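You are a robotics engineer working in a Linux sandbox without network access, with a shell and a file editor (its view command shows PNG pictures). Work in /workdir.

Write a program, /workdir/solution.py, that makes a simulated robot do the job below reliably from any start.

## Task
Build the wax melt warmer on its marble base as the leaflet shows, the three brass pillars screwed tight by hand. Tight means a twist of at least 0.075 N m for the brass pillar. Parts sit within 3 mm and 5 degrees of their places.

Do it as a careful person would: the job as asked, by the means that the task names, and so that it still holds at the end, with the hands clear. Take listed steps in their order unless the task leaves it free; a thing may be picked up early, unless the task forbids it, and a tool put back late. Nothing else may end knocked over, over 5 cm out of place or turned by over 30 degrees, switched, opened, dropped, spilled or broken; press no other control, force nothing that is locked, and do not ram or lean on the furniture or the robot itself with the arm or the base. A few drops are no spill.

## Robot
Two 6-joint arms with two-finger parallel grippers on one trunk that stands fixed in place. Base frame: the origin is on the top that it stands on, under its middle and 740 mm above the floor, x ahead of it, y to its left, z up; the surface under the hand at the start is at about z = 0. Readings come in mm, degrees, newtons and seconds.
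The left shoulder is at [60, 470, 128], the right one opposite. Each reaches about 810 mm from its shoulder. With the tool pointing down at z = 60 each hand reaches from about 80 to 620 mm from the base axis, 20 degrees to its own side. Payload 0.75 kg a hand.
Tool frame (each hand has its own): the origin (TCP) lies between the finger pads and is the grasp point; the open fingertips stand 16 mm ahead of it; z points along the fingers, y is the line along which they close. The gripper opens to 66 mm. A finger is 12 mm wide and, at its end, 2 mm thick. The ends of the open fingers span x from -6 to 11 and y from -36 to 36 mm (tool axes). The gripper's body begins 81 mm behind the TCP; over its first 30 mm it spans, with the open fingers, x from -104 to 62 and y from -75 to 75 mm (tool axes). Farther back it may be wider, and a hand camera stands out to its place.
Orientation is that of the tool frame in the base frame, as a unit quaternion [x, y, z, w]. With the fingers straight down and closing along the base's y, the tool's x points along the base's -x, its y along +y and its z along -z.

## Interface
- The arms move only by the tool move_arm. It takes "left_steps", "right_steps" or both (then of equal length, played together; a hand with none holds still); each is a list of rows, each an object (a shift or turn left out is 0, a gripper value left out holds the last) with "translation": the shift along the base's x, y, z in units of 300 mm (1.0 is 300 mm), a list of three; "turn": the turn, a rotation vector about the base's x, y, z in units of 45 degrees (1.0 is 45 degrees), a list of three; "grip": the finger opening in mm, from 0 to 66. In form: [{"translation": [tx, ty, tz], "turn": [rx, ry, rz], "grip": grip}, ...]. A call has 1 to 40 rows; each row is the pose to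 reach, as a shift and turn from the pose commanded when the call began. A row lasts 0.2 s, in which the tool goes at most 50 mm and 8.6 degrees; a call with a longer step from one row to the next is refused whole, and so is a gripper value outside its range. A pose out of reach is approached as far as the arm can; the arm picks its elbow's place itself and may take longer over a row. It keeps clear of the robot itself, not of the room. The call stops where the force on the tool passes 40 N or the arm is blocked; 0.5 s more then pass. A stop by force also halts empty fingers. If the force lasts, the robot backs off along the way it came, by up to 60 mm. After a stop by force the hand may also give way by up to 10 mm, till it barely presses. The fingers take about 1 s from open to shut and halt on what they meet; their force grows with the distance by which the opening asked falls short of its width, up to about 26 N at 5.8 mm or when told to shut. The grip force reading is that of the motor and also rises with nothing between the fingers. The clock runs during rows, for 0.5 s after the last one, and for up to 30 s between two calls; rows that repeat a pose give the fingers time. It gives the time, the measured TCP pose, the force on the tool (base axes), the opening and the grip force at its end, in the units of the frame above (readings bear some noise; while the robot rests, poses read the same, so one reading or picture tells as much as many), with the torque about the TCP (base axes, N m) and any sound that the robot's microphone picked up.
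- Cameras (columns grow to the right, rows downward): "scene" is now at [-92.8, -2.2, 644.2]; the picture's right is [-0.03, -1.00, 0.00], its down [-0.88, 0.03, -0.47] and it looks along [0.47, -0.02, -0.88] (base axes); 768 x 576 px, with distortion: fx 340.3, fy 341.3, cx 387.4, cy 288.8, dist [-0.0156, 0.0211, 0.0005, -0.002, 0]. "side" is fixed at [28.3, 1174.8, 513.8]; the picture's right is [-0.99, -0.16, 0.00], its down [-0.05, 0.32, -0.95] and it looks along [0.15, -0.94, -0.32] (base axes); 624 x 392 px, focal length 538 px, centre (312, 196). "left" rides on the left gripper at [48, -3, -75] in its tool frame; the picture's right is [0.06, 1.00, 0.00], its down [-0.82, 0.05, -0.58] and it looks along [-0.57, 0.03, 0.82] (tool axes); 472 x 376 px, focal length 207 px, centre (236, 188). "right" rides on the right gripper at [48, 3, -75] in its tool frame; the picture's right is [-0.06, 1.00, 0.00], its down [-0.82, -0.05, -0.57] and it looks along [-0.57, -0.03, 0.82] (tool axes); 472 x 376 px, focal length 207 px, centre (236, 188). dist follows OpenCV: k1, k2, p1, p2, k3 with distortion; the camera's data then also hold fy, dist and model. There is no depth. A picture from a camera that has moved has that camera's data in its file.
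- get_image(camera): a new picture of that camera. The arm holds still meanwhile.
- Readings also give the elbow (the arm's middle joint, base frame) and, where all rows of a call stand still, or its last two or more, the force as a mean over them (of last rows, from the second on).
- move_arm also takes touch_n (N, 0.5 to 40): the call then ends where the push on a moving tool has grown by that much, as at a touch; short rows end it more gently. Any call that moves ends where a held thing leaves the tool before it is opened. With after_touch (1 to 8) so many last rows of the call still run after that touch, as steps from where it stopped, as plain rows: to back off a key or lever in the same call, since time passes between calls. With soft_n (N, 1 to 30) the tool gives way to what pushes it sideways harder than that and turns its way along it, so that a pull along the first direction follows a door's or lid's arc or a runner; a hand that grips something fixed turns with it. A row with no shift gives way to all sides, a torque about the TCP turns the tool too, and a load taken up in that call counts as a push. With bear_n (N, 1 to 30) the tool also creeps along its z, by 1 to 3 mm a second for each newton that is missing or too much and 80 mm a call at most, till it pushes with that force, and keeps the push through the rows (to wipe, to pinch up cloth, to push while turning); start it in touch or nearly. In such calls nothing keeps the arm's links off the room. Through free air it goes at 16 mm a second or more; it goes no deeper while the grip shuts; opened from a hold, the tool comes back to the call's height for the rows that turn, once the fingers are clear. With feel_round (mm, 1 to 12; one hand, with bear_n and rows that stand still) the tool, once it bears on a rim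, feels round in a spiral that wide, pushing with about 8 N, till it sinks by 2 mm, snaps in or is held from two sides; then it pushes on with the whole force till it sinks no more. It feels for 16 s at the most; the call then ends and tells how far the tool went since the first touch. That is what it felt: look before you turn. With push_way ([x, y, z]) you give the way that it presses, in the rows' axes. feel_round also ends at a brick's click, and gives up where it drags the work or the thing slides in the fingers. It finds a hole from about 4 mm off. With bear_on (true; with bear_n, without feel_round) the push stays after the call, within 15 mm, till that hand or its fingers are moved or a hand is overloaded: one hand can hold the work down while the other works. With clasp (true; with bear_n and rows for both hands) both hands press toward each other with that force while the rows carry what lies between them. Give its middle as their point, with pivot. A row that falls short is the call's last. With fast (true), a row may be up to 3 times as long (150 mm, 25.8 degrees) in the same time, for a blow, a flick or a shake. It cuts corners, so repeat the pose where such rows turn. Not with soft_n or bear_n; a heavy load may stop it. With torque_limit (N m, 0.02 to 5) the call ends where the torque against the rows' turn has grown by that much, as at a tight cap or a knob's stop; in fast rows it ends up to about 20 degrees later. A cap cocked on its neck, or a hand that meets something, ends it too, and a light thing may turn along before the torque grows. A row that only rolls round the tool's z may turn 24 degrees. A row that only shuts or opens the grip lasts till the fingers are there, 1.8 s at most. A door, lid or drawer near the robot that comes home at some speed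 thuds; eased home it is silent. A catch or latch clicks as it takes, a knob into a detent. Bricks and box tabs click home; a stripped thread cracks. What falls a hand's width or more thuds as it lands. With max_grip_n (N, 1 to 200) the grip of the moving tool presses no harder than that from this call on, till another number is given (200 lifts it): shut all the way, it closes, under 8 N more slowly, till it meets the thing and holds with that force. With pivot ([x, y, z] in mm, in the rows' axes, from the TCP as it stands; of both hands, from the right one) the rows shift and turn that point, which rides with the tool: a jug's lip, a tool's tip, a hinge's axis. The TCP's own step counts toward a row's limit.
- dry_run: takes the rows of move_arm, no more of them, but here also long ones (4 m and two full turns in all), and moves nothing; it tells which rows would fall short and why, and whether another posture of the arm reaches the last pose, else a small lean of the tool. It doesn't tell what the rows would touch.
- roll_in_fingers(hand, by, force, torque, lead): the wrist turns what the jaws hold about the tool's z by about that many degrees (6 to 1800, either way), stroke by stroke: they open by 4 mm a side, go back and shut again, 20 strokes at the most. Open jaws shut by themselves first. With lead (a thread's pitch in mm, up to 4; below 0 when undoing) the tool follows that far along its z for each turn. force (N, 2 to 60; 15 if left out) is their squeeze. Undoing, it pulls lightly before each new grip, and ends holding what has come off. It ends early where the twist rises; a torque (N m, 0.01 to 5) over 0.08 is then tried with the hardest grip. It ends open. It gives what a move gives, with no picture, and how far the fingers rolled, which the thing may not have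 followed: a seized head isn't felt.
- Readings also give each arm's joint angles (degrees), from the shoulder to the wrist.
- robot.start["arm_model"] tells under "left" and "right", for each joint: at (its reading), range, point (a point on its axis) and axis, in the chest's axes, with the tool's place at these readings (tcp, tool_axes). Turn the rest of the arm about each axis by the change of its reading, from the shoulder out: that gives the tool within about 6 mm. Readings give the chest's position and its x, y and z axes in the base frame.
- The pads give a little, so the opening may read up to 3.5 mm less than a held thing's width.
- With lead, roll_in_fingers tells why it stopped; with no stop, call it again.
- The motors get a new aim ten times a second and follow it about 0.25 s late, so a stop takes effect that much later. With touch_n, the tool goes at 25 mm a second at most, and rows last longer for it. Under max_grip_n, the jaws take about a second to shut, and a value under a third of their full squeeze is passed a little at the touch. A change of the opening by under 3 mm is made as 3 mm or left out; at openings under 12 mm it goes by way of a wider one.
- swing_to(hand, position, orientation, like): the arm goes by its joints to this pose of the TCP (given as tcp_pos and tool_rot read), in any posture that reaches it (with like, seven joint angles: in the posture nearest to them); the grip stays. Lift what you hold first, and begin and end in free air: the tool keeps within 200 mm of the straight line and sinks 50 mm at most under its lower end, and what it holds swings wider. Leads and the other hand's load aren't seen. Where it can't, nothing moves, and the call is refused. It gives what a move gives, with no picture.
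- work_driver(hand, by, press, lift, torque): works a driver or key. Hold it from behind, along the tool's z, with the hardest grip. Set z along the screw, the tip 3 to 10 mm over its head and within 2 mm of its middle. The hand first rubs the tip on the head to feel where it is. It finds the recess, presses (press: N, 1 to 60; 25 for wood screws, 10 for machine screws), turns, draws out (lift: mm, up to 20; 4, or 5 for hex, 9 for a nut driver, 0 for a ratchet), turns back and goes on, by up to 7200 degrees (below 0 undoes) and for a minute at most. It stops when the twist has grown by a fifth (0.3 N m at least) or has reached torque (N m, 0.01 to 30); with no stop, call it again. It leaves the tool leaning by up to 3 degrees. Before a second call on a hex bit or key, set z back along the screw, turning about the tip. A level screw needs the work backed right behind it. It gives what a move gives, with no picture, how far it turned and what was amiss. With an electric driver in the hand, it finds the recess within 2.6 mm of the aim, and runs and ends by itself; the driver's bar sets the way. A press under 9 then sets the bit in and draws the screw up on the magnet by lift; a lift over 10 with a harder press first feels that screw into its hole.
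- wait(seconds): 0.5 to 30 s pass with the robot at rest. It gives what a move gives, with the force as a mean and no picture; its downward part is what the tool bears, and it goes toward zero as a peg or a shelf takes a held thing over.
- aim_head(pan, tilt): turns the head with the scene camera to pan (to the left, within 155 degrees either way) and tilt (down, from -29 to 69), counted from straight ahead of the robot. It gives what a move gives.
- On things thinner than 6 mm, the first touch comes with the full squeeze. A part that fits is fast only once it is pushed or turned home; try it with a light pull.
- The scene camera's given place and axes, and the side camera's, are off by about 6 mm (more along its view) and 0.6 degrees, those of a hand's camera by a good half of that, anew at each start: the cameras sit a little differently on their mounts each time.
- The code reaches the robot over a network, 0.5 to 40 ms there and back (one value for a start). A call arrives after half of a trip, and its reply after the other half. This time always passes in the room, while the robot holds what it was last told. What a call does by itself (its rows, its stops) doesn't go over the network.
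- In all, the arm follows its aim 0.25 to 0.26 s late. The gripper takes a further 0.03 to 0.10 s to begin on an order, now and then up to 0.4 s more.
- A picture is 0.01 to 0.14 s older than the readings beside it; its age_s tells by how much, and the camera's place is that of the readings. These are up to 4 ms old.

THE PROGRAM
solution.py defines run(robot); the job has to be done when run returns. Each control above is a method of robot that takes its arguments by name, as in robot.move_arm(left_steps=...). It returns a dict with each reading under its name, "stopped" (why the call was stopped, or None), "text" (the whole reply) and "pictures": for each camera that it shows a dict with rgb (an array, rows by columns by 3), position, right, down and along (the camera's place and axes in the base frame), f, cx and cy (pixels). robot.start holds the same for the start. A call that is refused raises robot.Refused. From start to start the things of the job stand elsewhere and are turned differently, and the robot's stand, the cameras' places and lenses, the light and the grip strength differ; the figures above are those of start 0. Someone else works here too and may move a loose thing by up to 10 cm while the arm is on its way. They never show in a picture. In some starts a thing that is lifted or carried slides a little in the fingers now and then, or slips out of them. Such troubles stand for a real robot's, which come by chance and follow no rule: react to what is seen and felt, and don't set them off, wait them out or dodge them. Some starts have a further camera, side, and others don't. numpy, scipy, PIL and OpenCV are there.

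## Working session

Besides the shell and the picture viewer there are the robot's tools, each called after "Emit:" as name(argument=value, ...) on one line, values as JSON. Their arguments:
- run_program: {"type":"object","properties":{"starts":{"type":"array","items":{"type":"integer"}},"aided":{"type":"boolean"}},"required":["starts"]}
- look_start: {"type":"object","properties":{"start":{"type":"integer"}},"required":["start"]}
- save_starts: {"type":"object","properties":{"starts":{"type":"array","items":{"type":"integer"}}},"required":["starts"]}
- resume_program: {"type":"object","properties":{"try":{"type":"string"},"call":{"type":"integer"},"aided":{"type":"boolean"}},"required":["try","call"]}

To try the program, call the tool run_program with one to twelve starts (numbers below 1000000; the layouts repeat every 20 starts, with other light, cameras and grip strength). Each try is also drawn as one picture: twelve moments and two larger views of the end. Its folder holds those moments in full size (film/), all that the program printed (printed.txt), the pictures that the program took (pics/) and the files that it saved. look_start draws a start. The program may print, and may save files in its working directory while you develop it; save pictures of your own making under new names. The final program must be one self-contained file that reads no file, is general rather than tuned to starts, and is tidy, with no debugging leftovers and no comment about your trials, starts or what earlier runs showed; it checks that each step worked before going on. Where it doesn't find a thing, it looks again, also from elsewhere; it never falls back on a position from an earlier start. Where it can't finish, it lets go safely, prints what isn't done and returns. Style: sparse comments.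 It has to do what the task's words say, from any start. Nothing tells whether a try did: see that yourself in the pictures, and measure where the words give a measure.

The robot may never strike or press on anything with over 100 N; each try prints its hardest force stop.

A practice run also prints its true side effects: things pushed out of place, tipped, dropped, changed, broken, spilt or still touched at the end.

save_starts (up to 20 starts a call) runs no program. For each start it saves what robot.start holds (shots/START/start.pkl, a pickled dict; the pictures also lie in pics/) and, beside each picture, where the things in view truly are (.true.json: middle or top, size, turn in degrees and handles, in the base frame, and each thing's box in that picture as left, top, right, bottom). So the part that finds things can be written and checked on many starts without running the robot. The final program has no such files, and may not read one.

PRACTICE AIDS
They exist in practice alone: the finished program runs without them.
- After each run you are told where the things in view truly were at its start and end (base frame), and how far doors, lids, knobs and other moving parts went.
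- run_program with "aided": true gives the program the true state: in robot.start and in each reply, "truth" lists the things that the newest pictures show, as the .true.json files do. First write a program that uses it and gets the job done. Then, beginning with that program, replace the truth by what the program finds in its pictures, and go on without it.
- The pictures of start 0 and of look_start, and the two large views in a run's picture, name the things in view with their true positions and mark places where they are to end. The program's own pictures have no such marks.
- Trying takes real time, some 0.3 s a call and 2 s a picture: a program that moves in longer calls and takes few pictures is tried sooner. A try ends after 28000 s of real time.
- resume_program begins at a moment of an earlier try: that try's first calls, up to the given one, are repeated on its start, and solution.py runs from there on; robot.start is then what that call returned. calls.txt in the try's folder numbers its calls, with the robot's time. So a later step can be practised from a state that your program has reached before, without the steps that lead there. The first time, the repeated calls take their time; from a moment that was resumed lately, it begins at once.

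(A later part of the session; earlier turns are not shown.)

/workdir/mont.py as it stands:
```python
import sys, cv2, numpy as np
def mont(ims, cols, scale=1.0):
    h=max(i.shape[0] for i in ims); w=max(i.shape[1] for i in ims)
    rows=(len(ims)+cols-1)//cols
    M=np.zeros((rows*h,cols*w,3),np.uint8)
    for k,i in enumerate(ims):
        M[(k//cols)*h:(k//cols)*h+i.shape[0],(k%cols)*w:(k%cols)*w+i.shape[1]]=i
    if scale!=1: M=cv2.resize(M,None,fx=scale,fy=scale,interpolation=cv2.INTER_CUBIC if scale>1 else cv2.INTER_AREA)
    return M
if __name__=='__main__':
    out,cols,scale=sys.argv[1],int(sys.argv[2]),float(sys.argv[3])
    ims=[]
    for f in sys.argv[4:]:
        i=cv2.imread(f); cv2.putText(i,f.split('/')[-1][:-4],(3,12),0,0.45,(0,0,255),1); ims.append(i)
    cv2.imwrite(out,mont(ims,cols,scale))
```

View /workdir/v/a.png

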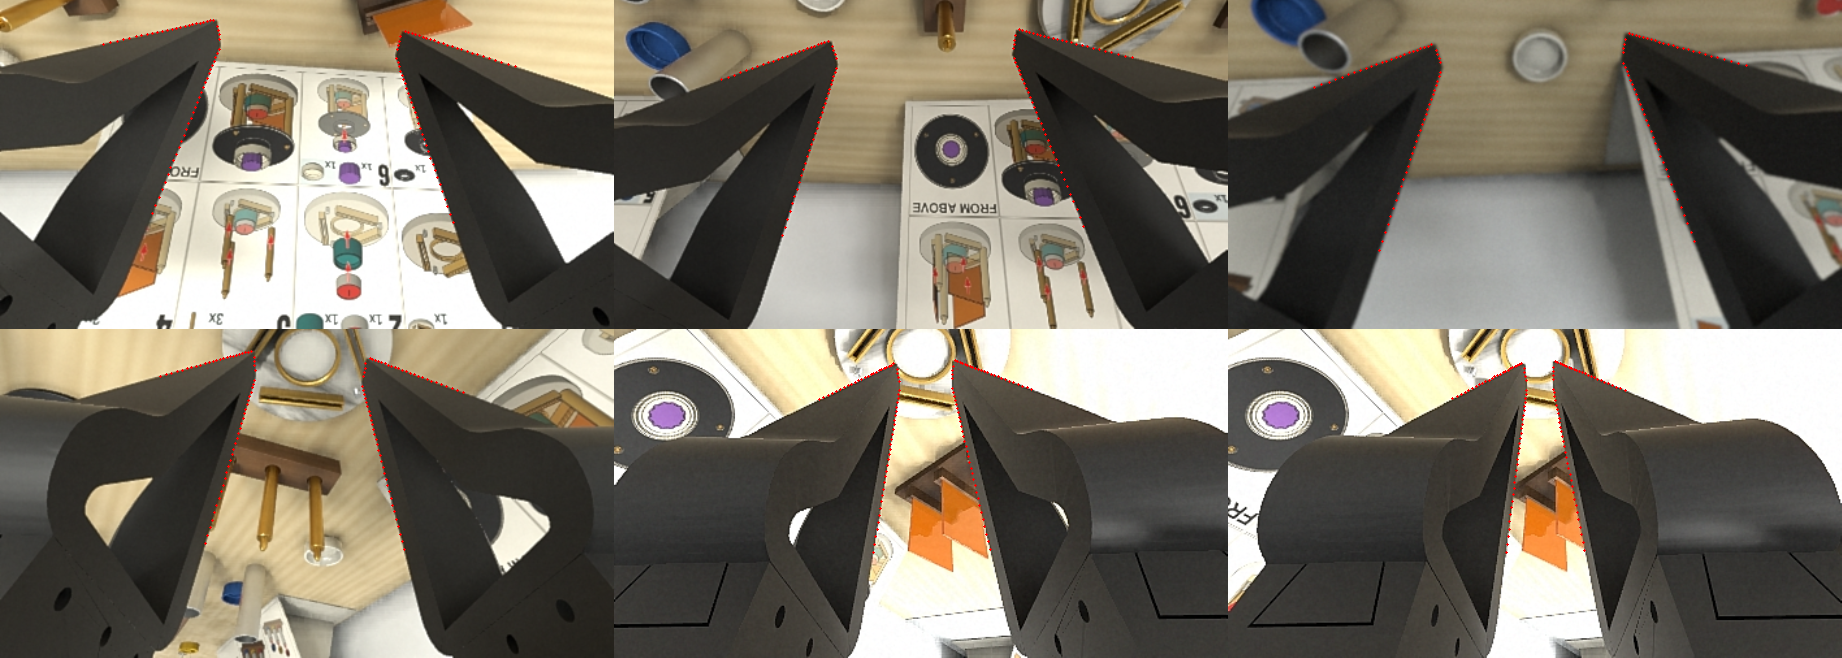

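```bash
cd /workdir && ls -la && ls runs src v | head -100 && cat src/kin.py
```

```text
total 100
drwxr-xr-x  8 agent agent 4096 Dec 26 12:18 .
drwxr-xr-x 22 root  root  4096 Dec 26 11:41 ..
-rw-r--r--  1 agent agent 6512 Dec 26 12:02 base_fit.pkl
-rw-r--r--  1 agent agent 2857 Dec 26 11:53 exp1.py
-rw-r--r--  1 agent agent 1700 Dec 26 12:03 exp2.py
-rw-r--r--  1 agent agent 3324 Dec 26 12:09 exp3.py
-rw-r--r--  1 agent agent 3593 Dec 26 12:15 exp4.py
-rw-r--r--  1 agent agent 3131 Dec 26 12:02 geo_base.py
-rw-r--r--  1 agent agent 3990 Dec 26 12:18 geo_fing.py
-rw-r--r--  1 agent agent 1709 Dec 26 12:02 kinfit.py
-rw-r--r--  1 agent agent 1561 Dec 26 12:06 lag.py
-rw-r--r--  1 agent agent 2293 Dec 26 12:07 lag2.py
-rw-r--r--  1 agent agent 2040 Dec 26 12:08 lag3.py
-rw-r--r--  1 agent agent  721 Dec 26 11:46 mont.py
drwxr-xr-x  2 agent agent 4096 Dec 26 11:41 pics
drwxr-xr-x 10 agent agent 4096 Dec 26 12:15 runs
drwxr-xr-x 22 agent agent 4096 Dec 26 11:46 shots
-rw-r--r--  1 agent agent 5638 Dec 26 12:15 solution.py
drwxr-xr-x  2 agent agent 4096 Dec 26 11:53 src
drwxr-xr-x  3 agent agent 4096 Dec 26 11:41 start0
-rw-r--r--  1 agent agent 7219 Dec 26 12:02 trk.py
drwxr-xr-x  2 agent agent 4096 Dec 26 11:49 v
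runs:
002_start0
003_start0
004_start1
004_start3
005_start1
006_start0
007_start0
007_start2

src:
kin.py

v:
a.png
b.png
c.png
m0.png
m1.png
import numpy as np
from scipy.spatial.transform import Rotation as Ro

UP = np.array([0.0, 0.0, 1.0])
DOWN = np.diag([-1.0, 1.0, -1.0])
UPPER, FORE, HAND, CRANK = 305.85, 300.0, 199.7, 11.23


def rot(v):
    return Ro.from_rotvec(np.radians(v)).as_matrix()


def rotvec(R):
    return np.degrees(Ro.from_matrix(R).as_rotvec())


def rz(a):
    return rot([0, 0, a])


def ry(a):
    return rot([0, a, 0])


def pose(R, p):
    T = np.eye(4)
    T[:3, :3], T[:3, 3] = R, p
    return T


def inv(T):
    return pose(T[:3, :3].T, -T[:3, :3].T @ T[:3, 3])


def apply(T, P):
    return np.asarray(P, float) @ T[:3, :3].T + T[:3, 3]


def wrap(a, period=360.0):
    return (a + period / 2) % period - period / 2


def fk(shoulder, q):
    A = rz(q[0])
    p = shoulder + A @ ry(q[1] + CRANK) @ UP * UPPER
    A = A @ ry(q[1] + q[2])
    p = p + A @ UP * FORE
    A = A @ rz(q[3]) @ ry(q[4]) @ rz(q[5])
    return pose(A, p + A @ UP * HAND)


def ik(shoulder, T):
    w = T[:3, 3] - T[:3, 2] * HAND - shoulder
    d = np.linalg.norm(w)
    bend = np.degrees(np.arccos(np.clip((d * d - UPPER ** 2 - FORE ** 2) / (2 * UPPER * FORE), -1, 1)))
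    lift = np.degrees(np.arctan2(FORE * np.sin(np.radians(bend)), UPPER + FORE * np.cos(np.radians(bend))))
    q0 = np.degrees(np.arctan2(w[1], w[0]))
    q1 = np.degrees(np.arctan2(np.hypot(w[0], w[1]), w[2])) - lift - CRANK
    q2 = bend + CRANK
    W = (rz(q0) @ ry(q1 + q2)).T @ T[:3, :3]
    q3 = np.degrees(np.arctan2(W[1, 2], W[0, 2]))
    q4 = np.degrees(np.arccos(np.clip(W[2, 2], -1, 1)))
    q5 = np.degrees(np.arctan2(W[2, 1], -W[2, 0]))
    return np.array([q0, q1, q2, q3, q4, q5]), d


def jacobian(shoulder, q):
    T = fk(shoulder, q)
    moved = [fk(shoulder, q + d) for d in np.eye(6) * 0.01]
    return np.array([gap(T, M) for M in moved]).T / 0.01


def gap(A, B):
    """Shift and turn, in the base frame, that take pose A to pose B."""
    return np.r_[B[:3, 3] - A[:3, 3], rotvec(B[:3, :3] @ A[:3, :3].T)]


def nudge(T, d):
    return pose(rot(d[3:6]) @ T[:3, :3], T[:3, 3] + d[:3])
```

```bash
cd /workdir && cat trk.py && cat geo_base.py
```

```text
import numpy as np, cv2
from src.kin import *
from scipy.ndimage import map_coordinates

TINTS = dict(brass=(0, 1, -1, 0), marble=(0, -1, 1, 0), teal=(-1, 1, 0, 0), red=(1, -1, 0, 0), purple=(0.3, -1, 0.7, 0),
             amber=(0.8, -0.4, -0.4, 0), wood=(1, -1, 0, -0.4), black=(0, 0, 0, -0.6), white=(-0.3, -0.7, 1, 0.3), light=(0,0,0,0.6))

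class View:
    def __init__(s, pic, T=None):
        rgb = np.asarray(pic['rgb'])
        s.f, s.c = np.array([pic['f'], pic.get('fy', pic['f'])]), np.array([pic['cx'], pic['cy']]) - 0.5
        if 'dist' in pic:
            K = np.array([[s.f[0], 0, s.c[0]], [0, s.f[1], s.c[1]], [0, 0, 1]])
            rgb = cv2.undistort(rgb, K, np.array(pic['dist'], float))
        s.rgb = rgb
        R = Ro.from_matrix(np.array([pic['right'], pic['down'], pic['along']]).T).as_matrix()
        s.T = pose(R, pic['position']) if T is None else T
        s.blind = np.zeros(rgb.shape[:2], np.uint8)
        s.maps = {}
    def tint(s, name, blur=0.6):
        if (name, blur) not in s.maps:
            x = cv2.GaussianBlur(s.rgb.astype(np.float32), (0, 0), 0.6)
            y = x.mean(2, keepdims=True) + 12
            w = np.array(TINTS[name], np.float32)
            m = (x / y) @ w[:3] + np.log(y[..., 0]) * w[3]
            s.maps[name, blur] = cv2.GaussianBlur(m, (0, 0), blur) if blur > 0.6 else m
        return s.maps[name, blur]
    def pix(s, C):
        return C[..., :2] / np.maximum(C[..., 2:], 1) * s.f + s.c

def circle(r, z, at=(0, 0), n=48):
    a = np.arange(n) * 2 * np.pi / n
    r = r * (1 + (np.pi / n) ** 2 / 3)
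    return np.c_[at[0] + r * np.cos(a), at[1] + r * np.sin(a), np.full(n, z)]
def lathe(profile, at=(0, 0), n=48):
    return np.vstack([circle(r, z, at, n) for r, z in profile])
def box(x, y, z):
    return np.array([[a, b, c] for a in x for b in y for c in z], float)

def sample(m, uv):
    sh=uv.shape[:-1]
    return map_coordinates(m, [uv[...,1].ravel(), uv[...,0].ravel()], order=1, mode='nearest').reshape(sh)

def inside(poly, uv, margin=0):
    e = np.roll(poly, -1, 0) - poly
    n = np.c_[e[:, 1], -e[:, 0]] / (np.linalg.norm(e, axis=1, keepdims=True) + 1e-9)
    return (uv @ n.T - (poly * n).sum(1)).max(1) < margin

# a shape: (name, tint, points, sign, hidden by names, seen through names)
def contour(view, shapes, C, gap=3.0):
    hulls = {}
    for sh in shapes:
        uv = view.pix(apply(C, sh['P']))
        k = cv2.convexHull(uv.astype(np.float32), returnPoints=False)[:, 0]
        hulls[sh['name']] = (uv[k], k)
    out = []
    for j,sh in enumerate(shapes):
        if not sh.get('tint'): continue
        poly, k = hulls[sh['name']]
        e = np.roll(poly, -1, 0) - poly
        ln = np.linalg.norm(e, axis=1)+1e-9
        cum = np.r_[0, np.cumsum(ln)]
        t = np.arange(gap / 2, min(cum[-1],4000), gap)
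        i = np.searchsorted(cum, t) - 1
        a = (t - cum[i]) / ln[i]
        n = np.c_[e[i, 1], -e[i, 0]] / ln[i, None]
        k0, k1 = k[i], np.roll(k, -1)[i]
        P = sh['P'][k0] * (1 - a[:, None]) + sh['P'][k1] * a[:, None]
        uv = view.pix(apply(C, P))
        h, w = view.blind.shape
        ok = (uv[:, 0] > 3) & (uv[:, 0] < w - 4) & (uv[:, 1] > 3) & (uv[:, 1] < h - 4)
        ok[ok] = view.blind[uv[ok, 1].round().astype(int), uv[ok, 0].round().astype(int)] == 0
        for o in sh.get('behind', ()):
            ok &= ~inside(hulls[o][0], uv, 2)
        for o in sh.get('within', ()):
            ok &= inside(hulls[o][0], uv, 0)
        out.append(dict(j=j,tint=sh['tint'], P=P[ok], n=n[ok] * sh.get('sign', 1), k0=k0[ok], k1=k1[ok], a=a[ok], uv=uv[ok]))
    return out

def edges(view, c, reach):
    t = np.arange(-reach - 1.5, reach + 1.6, 0.5)
    n = c['n']
    tan = n[:, ::-1] * [1, -1]
    pts = c['uv'][:, None] + t[None, :, None] * n[:, None]
    m = view.tint(c['tint'])
    prof = sum(sample(m, pts + s * tan[:, None]) for s in (-1, 0, 1)) / 3
    g = prof[:, :-4] - prof[:, 4:]
    t = t[2:-2]
    peak = (g[:, 1:-1] >= g[:, :-2]) & (g[:, 1:-1] > g[:, 2:])
    i = np.argmax(peak * np.sqrt(np.clip(g[:, 1:-1], 0, None)) * (1 - 0.5 * (t[1:-1] / reach) ** 2), 1) + 1
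    r = np.arange(len(i))
    a, b, d = g[r, i - 1], g[r, i], g[r, i + 1]
    off = t[i] + 0.25 * np.clip((a - d) / np.minimum(a - 2 * b + d, -1e-6), -1, 1)
    return off, b * peak[r, i - 1]

def search(view, shapes, T, radius, step, yaws=(0,), blur=1.5):
    g = np.arange(-radius, radius + 0.1, step)
    D = np.array([[x, y, 0] for x in g for y in g])
    best = (-1, None)
    W = inv(view.T)
    for yaw in yaws:
        T1 = T @ pose(rz(yaw), [0, 0, 0])
        tot, cnt = 0, 0
        for c in contour(view, shapes, W @ T1, 6):
            uv = view.pix(apply(W @ T1, c['P'])[None] + (D @ W[:3, :3].T)[:, None])
            m = view.tint(c['tint'], blur)
            gr = sample(m, uv - c['n'] * blur) - sample(m, uv + c['n'] * blur)
            tot = tot + np.clip(gr / 0.15, -0.5, 1).sum(1)
            cnt += len(c['P'])
        i = np.argmax(tot)
        if tot[i] / cnt > best[0]:
            best = (tot[i] / cnt, pose(T1[:3, :3], T1[:3, 3] + D[i]))
    return best

def fit(view, shapes, C, reaches=(6, 5, 4, 3, 2, 2), sig=(20, 20, 20, 5, 5, 5)):
    x = np.zeros(7)
    C0 = C
    Wp = np.diag(1 / np.array(list(sig)+[1.0]) ** 2)
    for reach in reaches:
        C = C0 @ pose(rot(x[3:6]), x[:3])
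        cs = [c for c in contour(view, shapes, C) if len(c['P'])]
        E = [edges(view, c, reach) for c in cs]
        off, st = np.concatenate([e[0] for e in E]), np.concatenate([e[1] for e in E])
        P, n, uv = (np.vstack([c[k] for c in cs]) for k in ('P', 'n', 'uv'))
        br=np.concatenate([np.full(len(c['P']),c['tint']=='brass') for c in cs])
        res = lambda x: ((view.pix(apply(C0 @ pose(rot(x[3:6]), x[:3]), P)) - uv) * n).sum(1) - off + x[6]*br
        J = np.array([(res(x + d * 0.01) - res(x)) / 0.01 for d in np.eye(7)]).T
        for it in range(3):
            r = res(x)
            w = np.clip(st / 0.1, 0, 1) * (st > 0.03) / (1 + (r / (0.25 * reach)) ** 2) ** 2
            H = J.T @ (J * w[:, None]) + Wp
            x = x - np.linalg.solve(H, J.T @ (w * r) + Wp @ x)
    r = res(x)
    good = (st > 0.03) & (abs(r) < 1)
    return C0 @ pose(rot(x[3:6]), x[:3]), dict(q=good.mean(), n=good.sum(), rms=r[good].std(), cs=cs, E=E, w=w, grow=x[6],cov=np.linalg.inv(H))

def draw(view, shapes, C, k=3, crop=True, pad=15):
    im = cv2.resize(view.rgb[..., ::-1], None, fx=k, fy=k, interpolation=cv2.INTER_CUBIC)
    U=[]
    for c in contour(view, shapes, C):
        for u in c['uv']:
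            cv2.circle(im, tuple(((u + .5) * k - .5).round().astype(int).tolist()), 1, (255, 0, 0), -1); U.append(u)
    if crop and U:
        U=np.array(U); a=np.maximum((U.min(0)-pad)*k,0).astype(int); b=((U.max(0)+pad)*k).astype(int)
        im=im[a[1]:b[1],a[0]:b[0]]
    return np.ascontiguousarray(im[::-1, ::-1])

def dark_mask(view):
    g=cv2.GaussianBlur(view.rgb,(0,0),1).max(2)
    m=((g<np.percentile(g,30)*1.0+20)&(view.tint('brass')<0.2)).astype(np.uint8)
    m=cv2.morphologyEx(m,cv2.MORPH_OPEN,np.ones((5,5)))
    n,lab=cv2.connectedComponents(m)
    keep=[l for l in set(lab[-1]) if l]
    return cv2.dilate(np.isin(lab,keep).astype(np.uint8),np.ones((7,7)))
from trk import *
import pickle
from mont import mont
from scipy.optimize import least_squares
np.set_printoptions(suppress=True,linewidth=200,precision=2)
G=dict(h=18,ch=1.0,a=40,L=37,W=4.2,ro=27,ri=23.7,rh=23,ri2=25)
def base(G):
    S=[]
    ch=['c0','c1','c2']
    for k in range(3):
        S.append(dict(name=ch[k],tint='brass',P=box((G['a']-G['W'],G['a']+G['W']),(-G['L'],G['L']),(G['h'],30))@rz(60+120*k).T,behind=[c for c in ch if c!=ch[k]]+['ring']))
    S.append(dict(name='ring',tint='brass',P=lathe([(G['ro'],G['h']),(G['ro'],G['rh'])]),behind=ch))
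    S.append(dict(name='in0',tint='brass',sign=-1,P=circle(G['ri'],G['h']),behind=ch,within=['in1']))
    S.append(dict(name='in1',tint='brass',sign=-1,P=circle(G['ri2'],G['rh']),behind=ch,within=['in0']))
    S.append(dict(name='disc',tint='marble',P=lathe([(70,0),(70,G['h']-G['ch']),(70-G['ch'],G['h'])]),behind=ch))
    return S
if __name__=='__main__':
    L=pickle.load(open('runs/003_start0/log.pkl','rb'))
    P=[e for e in L if 'pic' in e]
    V=[];C=[]
    B=pose(rz(-10),[308,-23,0])
    idx=list(range(19))+list(range(24,43))
    for k in idx:
        v=View(P[k]['pic']); v.blind=dark_mask(v); V.append(v)
        s,T=search(v,base(G),B,45,3,(-6,-3,0,3,6))
        c,info=fit(v,base(G),inv(v.T)@T); C.append(c)
    keys=list(G)
    for rnd in range(10):
        I=[]
        for i,v in enumerate(V):
            C[i],info=fit(v,base(G),C[i],(3,2,2)); I.append(info)
        # linearised joint fit with poses marginalised
        HH=np.eye(len(keys))*0.1; gg=np.zeros(len(keys))
        for i,v in enumerate(V[:19]):
            info=I[i]; cs=info['cs']
            def res(Gx,x):
                S=base(Gx); out=[]
                for c,e in zip(cs,info['E']):
                    Q=S[c['j']]['P']; p=Q[c['k0']]*(1-c['a'][:,None])+Q[c['k1']]*c['a'][:,None]
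                    out.append(((v.pix(apply(C[i]@pose(rot(x[3:6]),x[:3]),p))-c['uv'])*c['n']).sum(1)-e[0]+(x[6]+info['grow'])*(c['tint']=='brass'))
                return np.concatenate(out)
            r=res(G,np.zeros(7)); w=info['w']
            Jx=np.array([(res(G,d*.01)-r)/.01 for d in np.eye(7)]).T
            Jg=np.array([(res({**G,k:G[k]+.01},np.zeros(7))-r)/.01 for k in keys]).T
            A=np.linalg.inv(Jx.T@(Jx*w[:,None])+np.diag([0]*6+[30])); Bm=Jg.T@(Jx*w[:,None])
            gx=Jx.T@(w*r); gx[6]+=30*info['grow']
            HH+=Jg.T@(Jg*w[:,None])-Bm@A@Bm.T; gg+=Jg.T@(w*r)-Bm@A@gx
        d=-np.linalg.solve(HH,gg)
        G={k:G[k]+x for k,x in zip(keys,d)}
        if rnd%3==0: print({k:round(float(x),2) for k,x in G.items()},np.mean([i['q'] for i in I]).round(3),np.mean([i['rms'] for i in I]).round(3))
    for i,k in enumerate(idx):
        Tt=B@inv(C[i]); Tn=V[i].T
        print(k,'q %.2f rms %.2f grow %.2f'%(I[i]['q'],I[i]['rms'],I[i]['grow']),'dpos',Tt[:3,3]-Tn[:3,3],'drot',rotvec(Tt[:3,:3]@Tn[:3,:3].T))
    cv2.imwrite('v/a.png',mont([draw(V[i],base(G)+[dict(name='s%d'%k,tint='light',P=lathe([(3,G['h']),(3,26),(2,28)],at=(rz(120*k)@[54,0,0])[:2])) for k in range(3)],C[i],pad=3) for i in (9,11,15,29)],2))
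    pickle.dump((idx,C,G),open('base_fit.pkl','wb'))
```

```bash
cd /workdir && cat exp3.py && cat exp4.py && cat mont.py && cat geo_fing.py && cat kinfit.py
```

```text
import pickle
LOG=[]
class Arm:
    def __init__(s, robot, side):
        s.robot, s.side = robot, side
        s.shoulder=np.array([60,470 if side=='left' else -470,128.])
        s.width=np.array([.34,1.,.9,.2,.35,.3])
        s.slack=np.zeros(6); s.way=np.zeros(6)
        s.read(robot.start)
    def read(s,o):
        q=np.array(o[s.side+'_joint angles'])[[0,1,3,4,5,6]]*([-1,1,1,-1,1,-1] if s.side=='left' else 1)
        M=pose(Ro.from_quat(o[s.side+'_tool_rot']).as_matrix(),o[s.side+'_tcp_pos'])
        J=jacobian(s.shoulder,q)[:3]
        s.q=q+J.T@np.linalg.solve(J@J.T+np.eye(3),M[:3,3]-fk(s.shoulder,q)[:3,3])
        s.T=fk(s.shoulder,s.q); s.o=o
    def band(s,q):
        a,b=np.radians([q[1]+CRANK,q[1]+q[2]])
        load=np.sin(a)+.55*np.sin(b)
        mid=np.array([0,-.9*load,0,0,0,0])
        return mid, s.width*[1,.9+abs(load),1,1,1,1]/2
    def move(s,goal,speed=100,hold=2,minrows=2,eps=0.04):
        d=gap(s.T,goal)
        dist=max(np.linalg.norm(d[:3]),np.linalg.norm(d[3:])*3.5)
        n=int(max(minrows,np.ceil(dist/speed*5*1.5),min(6,np.sqrt(dist)*1.3)))
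        t=np.arange(1,n+1)/n; t=t*t*(3-2*t)
        last=s.q.copy(); u=s.slack.copy(); way=s.way.copy(); run=np.zeros(6); turned=np.zeros(6,bool)
        c0=s.q+s.band(s.q)[0]+u; C0=fk(s.shoulder,c0); rows=[]
        for a in t:
            q=ik(s.shoulder,nudge(s.T,d*a))[0]
            mid,half=s.band(q)
            go=abs(q-last)>eps; sg=np.sign(q-last)
            flip=go&(sg!=way)
            turned|=flip&(way!=0)
            run[flip]=0; run[go]+=abs(q-last)[go]
            way[go]=sg[go]; last[go]=q[go]
            u=np.where(go,way*half,u)
            c=last+mid+u
            g=gap(C0,fk(s.shoulder,c))
            rows.append(dict(translation=list(g[:3]/300),turn=list(g[3:]/45)))
        q0=s.q; way0=s.way
        s.read(s.robot.move_arm(**{s.side+'_steps':rows+rows[-1:]*hold}))
        mid,half=s.band(s.q)
        seen=c-mid-s.q
        short=(last-s.q)*way
        slid=(run>0)&(run-short>0.06)
        small=abs(last-q0).max()<3
        if small:
            learn=turned&(run>0)
            s.width*=np.where(learn,np.clip(1+0.6*np.where(slid,short,np.maximum(short,0.15*half))/(2*half),.7,1.3),1)
            half=s.band(s.q)[1]
        s.slack=np.where(slid,way*half,np.clip(seen,-half,half)); s.way=way
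        LOG.append(dict(side=s.side,err=gap(goal,s.T),dq=last-q0,short=short,width=s.width.copy(),turned=turned))
        return gap(goal,s.T)
def run(robot):
    np.set_printoptions(suppress=True,linewidth=200,precision=2)
    rng=np.random.default_rng(5)
    for side in ('left','right'):
        A=Arm(robot,side); sg=np.sign(A.shoulder[1])
        for i in range(8):
            while True:
                p=np.array([rng.uniform(250,430),sg*rng.uniform(60,300),rng.uniform(160,190)])
                az=np.degrees(np.arctan2(p[1]-A.shoulder[1],p[0]-60))
                G=pose(rz(az+rng.uniform(-50,50))@DOWN,p)
                if 450<ik(A.shoulder,G)[1]<595: break
            out=[A.move(G,hold=2+2*(i%2))[:3] for k in range(4)]
            G[2,3]-=15
            out+=[A.move(G,speed=30,hold=2+2*(i%2))[:3] for k in range(2)]
            print(side,int(ik(A.shoulder,G)[1]),*[o.round(1) for o in out],A.width)
        A.move(pose(DOWN,[250,sg*350,220]))
    pickle.dump(LOG,open('log.pkl','wb'))
import pickle
LOG=[]
class Arm:
    def __init__(s, robot, side):
        s.robot, s.side = robot, side
        s.shoulder=np.array([60,470 if side=='left' else -470,128.])
        s.width=np.array([.34,1.,.9,.2,.35,.3])
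        s.slack=np.zeros(6); s.way=np.zeros(6)
        s.read(robot.start)
    def read(s,o):
        q=np.array(o[s.side+'_joint angles'])[[0,1,3,4,5,6]]*([-1,1,1,-1,1,-1] if s.side=='left' else 1)
        M=pose(Ro.from_quat(o[s.side+'_tool_rot']).as_matrix(),o[s.side+'_tcp_pos'])
        J=jacobian(s.shoulder,q)[:3]
        s.q=q+J.T@np.linalg.solve(J@J.T+np.eye(3),M[:3,3]-fk(s.shoulder,q)[:3,3])
        s.T=fk(s.shoulder,s.q); s.o=o
    def band(s,q):
        a,b=np.radians([q[1]+CRANK,q[1]+q[2]])
        load=np.sin(a)+.55*np.sin(b)
        mid=np.array([0,-.9*load,0,0,0,0])
        return mid, s.width*[1,.9+abs(load),1,1,1,1]/2
    def move(s,goal,speed=100,hold=2,minrows=2,eps=0.04):
        d=gap(s.T,goal)
        dist=max(np.linalg.norm(d[:3]),np.linalg.norm(d[3:])*3.5)
        n=int(max(minrows,np.ceil(dist/speed*5*1.5),min(6,np.sqrt(dist)*1.3)))
        t=np.arange(1,n+1)/n; t=t*t*(3-2*t)
        last=s.q.copy(); u=s.slack.copy(); way=s.way.copy(); run=np.zeros(6); turned=np.zeros(6,bool)
        c0=s.q+s.band(s.q)[0]+u; C0=fk(s.shoulder,c0); rows=[]
        for a in t:
            q=ik(s.shoulder,nudge(s.T,d*a))[0]
            mid,half=s.band(q)
            go=abs(q-last)>eps; sg=np.sign(q-last)
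            flip=go&(sg!=way)
            turned|=flip&(way!=0)
            run[flip]=0; run[go]+=abs(q-last)[go]
            way[go]=sg[go]; last[go]=q[go]
            u=np.where(go,way*half,u)
            c=last+mid+u
            g=gap(C0,fk(s.shoulder,c))
            rows.append(dict(translation=list(g[:3]/300),turn=list(g[3:]/45)))
        q0=s.q; way0=s.way
        s.read(s.robot.move_arm(**{s.side+'_steps':rows+rows[-1:]*hold}))
        mid,half=s.band(s.q)
        seen=c-mid-s.q
        short=(last-s.q)*way
        slid=(run>0)&(run-short>0.06)
        small=abs(last-q0).max()<3
        if small:
            learn=turned&(run>0)
            s.width*=np.where(learn,np.clip(1+0.6*np.where(slid,short,np.maximum(short,0.15*half))/(2*half),.7,1.3),1)
            half=s.band(s.q)[1]
        s.slack=np.where(slid,way*half,np.clip(seen,-half,half)); s.way=way
        LOG.append(dict(side=s.side,err=gap(goal,s.T),dq=last-q0,short=short,width=s.width.copy(),turned=turned))
        return gap(goal,s.T)

def run(robot):
    np.set_printoptions(suppress=True,linewidth=250,precision=2)
    A=Arm(robot,'left'); rng=np.random.default_rng(1)
    Rr=Arm(robot,'right'); Rr.move(pose(DOWN,[250,-350,250]))
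    G=pose(rz(-45)@DOWN,[400,130,170]); A.move(G); A.move(G)
    c=A.q.copy(); c00=c.copy()
    def seq(cs,hold=2):
        nonlocal c
        rows=[]
        for x in cs:
            g=gap(fk(A.shoulder,c),fk(A.shoulder,x)); rows.append(dict(translation=list(g[:3]/300),turn=list(g[3:]/45)))
        A.read(robot.move_arm(left_steps=rows+rows[-1:]*hold)); c=cs[-1]
        return A.q-c
    for amp,prof in (([.8,0,0,0,1.5,0],[1,1,0]),([.8,0,0,0,1.5,0],[1,1,.5,0]),([1.2,0,0,0,2.5,0],[1,1,.66,.33,0]),([0,0,0,1.2,1.2,1.2],[1,1,0]),([0,0,2,0,0,0],[1,1,.5,0]),([.8,3.5,2,1.2,1.5,1.2],[.5,1,1,.3,0])):
        amp=np.array(amp); out=[]; P=[]
        for k in range(11):
            t=c00+(amp>0)*rng.normal(size=6)*.15
            out.append(seq([t-amp*a for a in prof])); P.append(gap(fk(A.shoulder,t),A.T)[:3]@rz(-45))
        out=np.array(out)[1:]
        print(amp,prof,'sd',out.std(0),'mean',out.mean(0),'mm',np.std(P[1:],axis=0))
import sys, cv2, numpy as np
def mont(ims, cols, scale=1.0):
    h=max(i.shape[0] for i in ims); w=max(i.shape[1] for i in ims)
    rows=(len(ims)+cols-1)//cols
    M=np.zeros((rows*h,cols*w,3),np.uint8)
    for k,i in enumerate(ims):
        M[(k//cols)*h:(k//cols)*h+i.shape[0],(k%cols)*w:(k%cols)*w+i.shape[1]]=i
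    if scale!=1: M=cv2.resize(M,None,fx=scale,fy=scale,interpolation=cv2.INTER_CUBIC if scale>1 else cv2.INTER_AREA)
    return M
if __name__=='__main__':
    out,cols,scale=sys.argv[1],int(sys.argv[2]),float(sys.argv[3])
    ims=[]
    for f in sys.argv[4:]:
        i=cv2.imread(f); cv2.putText(i,f.split('/')[-1][:-4],(3,12),0,0.45,(0,0,255),1); ims.append(i)
    cv2.imwrite(out,mont(ims,cols,scale))
from trk import *
import pickle
from mont import mont
from scipy.optimize import least_squares
np.set_printoptions(suppress=True,linewidth=200,precision=2)
def mount(pic,o,h):
    v=View(pic); return inv(pose(Ro.from_quat(o[h+'_tool_rot']).as_matrix(),o[h+'_tcp_pos']))@v.T
D=[]
for s in range(20):
    st=pickle.load(open(f'shots/{s}/start.pkl','rb'))
    for h in ('left','right'): D.append(dict(cam=(s,h),v=View(st['pictures'][h]),g=st[h+'_opening'],X=mount(st['pictures'][h],st,h)))
L=pickle.load(open('runs/003_start0/log.pkl','rb')); P=[e for e in L if 'pic' in e]
for k in (5,19,20,21,29,43,44,45):
    e=P[k]; D.append(dict(cam=(0,e['h']),v=View(e['pic']),g=e['o'][e['h']+'_opening'],X=mount(e['pic'],e['o'],e['h'])))
X0={}
for h in ('left','right'):
    X=np.mean([d['X'] for d in D if d['cam'][1]==h],0); X[:3,:3]=Ro.from_matrix(X[:3,:3]).as_matrix(); X0[h]=X
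    print(h,X[:3,3],rotvec(X[:3,:3]),np.std([d['X'][:3,3] for d in D if d['cam'][1]==h],0))
# E A B D
F=np.array([[20,22,-30],[6.5,0,14],[-1.5,0,15],[-12,1.5,-45.]])
def pts(F,g):
    out=[]
    for sg in (1,-1):
        Q=(F+[0,g/2,0])*[1,sg,1]
        for i,(a,b,n) in enumerate(((0.25,.97,24),(.25,.75,4),(.03,.95,30))):
            t=np.linspace(a,b,n)[:,None]
            out.append((Q[i]*(1-t)+Q[i+1]*t,Q[i+1]-Q[i],sg))
    return out
def proj(d,F,x):
    C=inv(X0[d['cam'][1]]@pose(rot(x[3:]),x[:3]))
    U=[];N=[]
    for p,dv,sg in pts(F,d['g']):
        u=d['v'].pix(apply(C,p)); t=u[-1]-u[0]; t/=np.linalg.norm(t)
        U.append(u); N.append(np.tile([-t[1]*sg,t[0]*sg],(len(u),1)))
    return np.vstack(U),np.vstack(N)
M={d['cam']:np.zeros(6) for d in D}
if __name__=='__main__':
  for d in D:
    # coarse
    best=(-1e9,)
    m=d['v'].tint('black',2.5)
    if d['g']<60 : continue
    for dx in np.arange(-8,9,1.):
      for dy in np.arange(-8,9,1.):
        for dz in np.arange(-8,9,2.):
          if abs(dx)+abs(dy)+abs(dz)>14: continue
          x=np.array([dx,dy,dz,0,0,0])
          if 'base' not in d:
              C=inv(X0[d['cam'][1]]); d['base']=np.vstack([apply(C,p) for p,_,_ in pts(F,d['g'])]); d['N']=proj(d,F,np.zeros(6))[1]
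          u=d['v'].pix(d['base']-x[:3]); n=d['N']
          sc=np.clip(sample(m,u-n*3)-sample(m,u+n*3),-.2,.4).sum()
          if sc>best[0]: best=(sc,x)
    M[d['cam']]=best[1]
  for reach in (8,8,6,5,4,3,2,2,1.5):
    for d in D:
        u,n=proj(d,F,M[d['cam']]); off,st=edges(d['v'],dict(uv=u,n=n,tint='black'),reach)
        ok=(u[:,0]>4)&(u[:,0]<468)&(u[:,1]<345)&(st>.08)
        if d['g']<60: 
            for k in (0,58): ok[k:k+24]&=u[k:k+24,1]<188
        d['obs']=(u+n*off[:,None],n,ok)
    cams=list(M)
    def res1(d,F,x):
        t,n,ok=d['obs']; return (((proj(d,F,x)[0]-t)*n).sum(1))[ok]
    H=np.zeros((12+6*len(cams),)*2); g=np.zeros(len(H)); H[:12,:12]+=np.eye(12)*.01; R=[]
    for d in D:
        x=M[d['cam']]; r=res1(d,F,x); R.append(r)
        J=np.array([(res1(d,F+e.reshape(4,3)*.01,x)-r)/.01 for e in np.eye(12)]+[(res1(d,F,x+e*.01)-r)/.01 for e in np.eye(6)]).T
        w=1/(1+(r/(.3*reach))**2)**2
        k=cams.index(d['cam']); ix=np.r_[0:12,12+6*k:18+6*k]
        H[np.ix_(ix,ix)]+=J.T@(J*w[:,None]); g[ix]+=J.T@(w*r)
    for k,c in enumerate(cams):
        W=1/np.array([3,3,3,.3,.3,.3])**2*.3; ix=np.arange(12+6*k,18+6*k); H[ix,ix]+=W; g[ix]+=W*M[c]
    dx=-np.linalg.solve(H,g); F=F+dx[:12].reshape(4,3)
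    for k,c in enumerate(cams): M[c]=M[c]+dx[12+6*k:18+6*k]
    print(reach,np.median(abs(np.concatenate(R))).round(3),F.ravel())
  Mm=np.array([np.r_[X0[c[1]][:3,:3]@M[c][:3],M[c][3:]] for c in M]); print('mean',Mm.mean(0),'sd',Mm.std(0)); print(Mm[:2],M[0,'left'],M[0,'right'])
  print([np.median(abs(r)).round(2).item() for r in R])
  ims=[]
  for k in (0,7,21,41,46,47):
    d=D[k]; im=cv2.resize(d['v'].rgb[...,::-1],None,fx=1.3,fy=1.3)
    for u in proj(d,F,M[d['cam']])[0]: cv2.circle(im,tuple(((u+.5)*1.3-.5).round().astype(int).tolist()),1,(0,0,255),-1)
    ims.append(im[160:])
  cv2.imwrite('v/a.png',mont(ims,3))
from trk import *
import pickle
from scipy.optimize import least_squares
np.set_printoptions(suppress=True,linewidth=200,precision=2)
def loads(q):
    a,b,c=np.radians([q[1]+CRANK,q[1]+q[2],q[1]+q[2]+q[4]])
    return np.array([0,np.sin(a)+0.55*np.sin(b)+.15*np.sin(c),np.sin(b)+.27*np.sin(c),0,np.sin(c),0])
def kinfit(P,idx,C,verbose=False):
    D=[]
    for k,c in zip(idx,C):
        e=P[k]; h=e['h']; sh=np.array([60,470 if h=='left' else -470,128.0])
        v=View(e['pic']); 
        D.append((h,sh,ik(sh,e['M'])[0],inv(e['M'])@v.T,c))
    Xs={h:np.mean([d[3] for d in D if d[0]==h],0) for h in ('left','right')}
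    for h in Xs: Xs[h][:3,:3]=Ro.from_matrix(Xs[h][:3,:3]).as_matrix()
    def res(x,raw=False):
        B=pose(rz(-10+x[2]),[308+x[0],-23+x[1],0]); out=[]
        for h,sh,q,X,c in D:
            y=x[3:21] if h=='left' else x[21:]
            T=fk(sh,q+y[:6]+y[12:18]*loads(q))@Xs[h]@pose(rot(y[9:12]),y[6:9])
            Bm=T@c
            out.append(np.r_[apply(Bm,[0,0,20])-apply(B,[0,0,20]),rotvec(Bm[:3,:3]@B[:3,:3].T)])
        out=np.array(out)
        if raw: return out
        s=np.r_[[.5,.5,.5],np.tile(np.r_[[3]*6,[3]*3,[.5]*3,[1]*6],2)]
        return np.r_[(out/[.4,.4,.6,.3,.3,.2]).ravel(),x/s]
    x=least_squares(res,np.zeros(39),loss='soft_l1').x
    r=res(x,True)
    if verbose:
        print(Xs['left'],Xs['right'],sep='\n');print(x[:3]); print(x[3:21]); print(x[21:])
        for k,a in zip(idx,r): print(k,a)
    return np.sqrt((r**2).mean(0)),np.median(abs(r),0)
if __name__=='__main__':
    L=pickle.load(open('runs/003_start0/log.pkl','rb'))
    P=[e for e in L if 'pic' in e]
    idx,C,G=pickle.load(open('base_fit.pkl','rb'))
    print(kinfit(P,idx,C,True))
```

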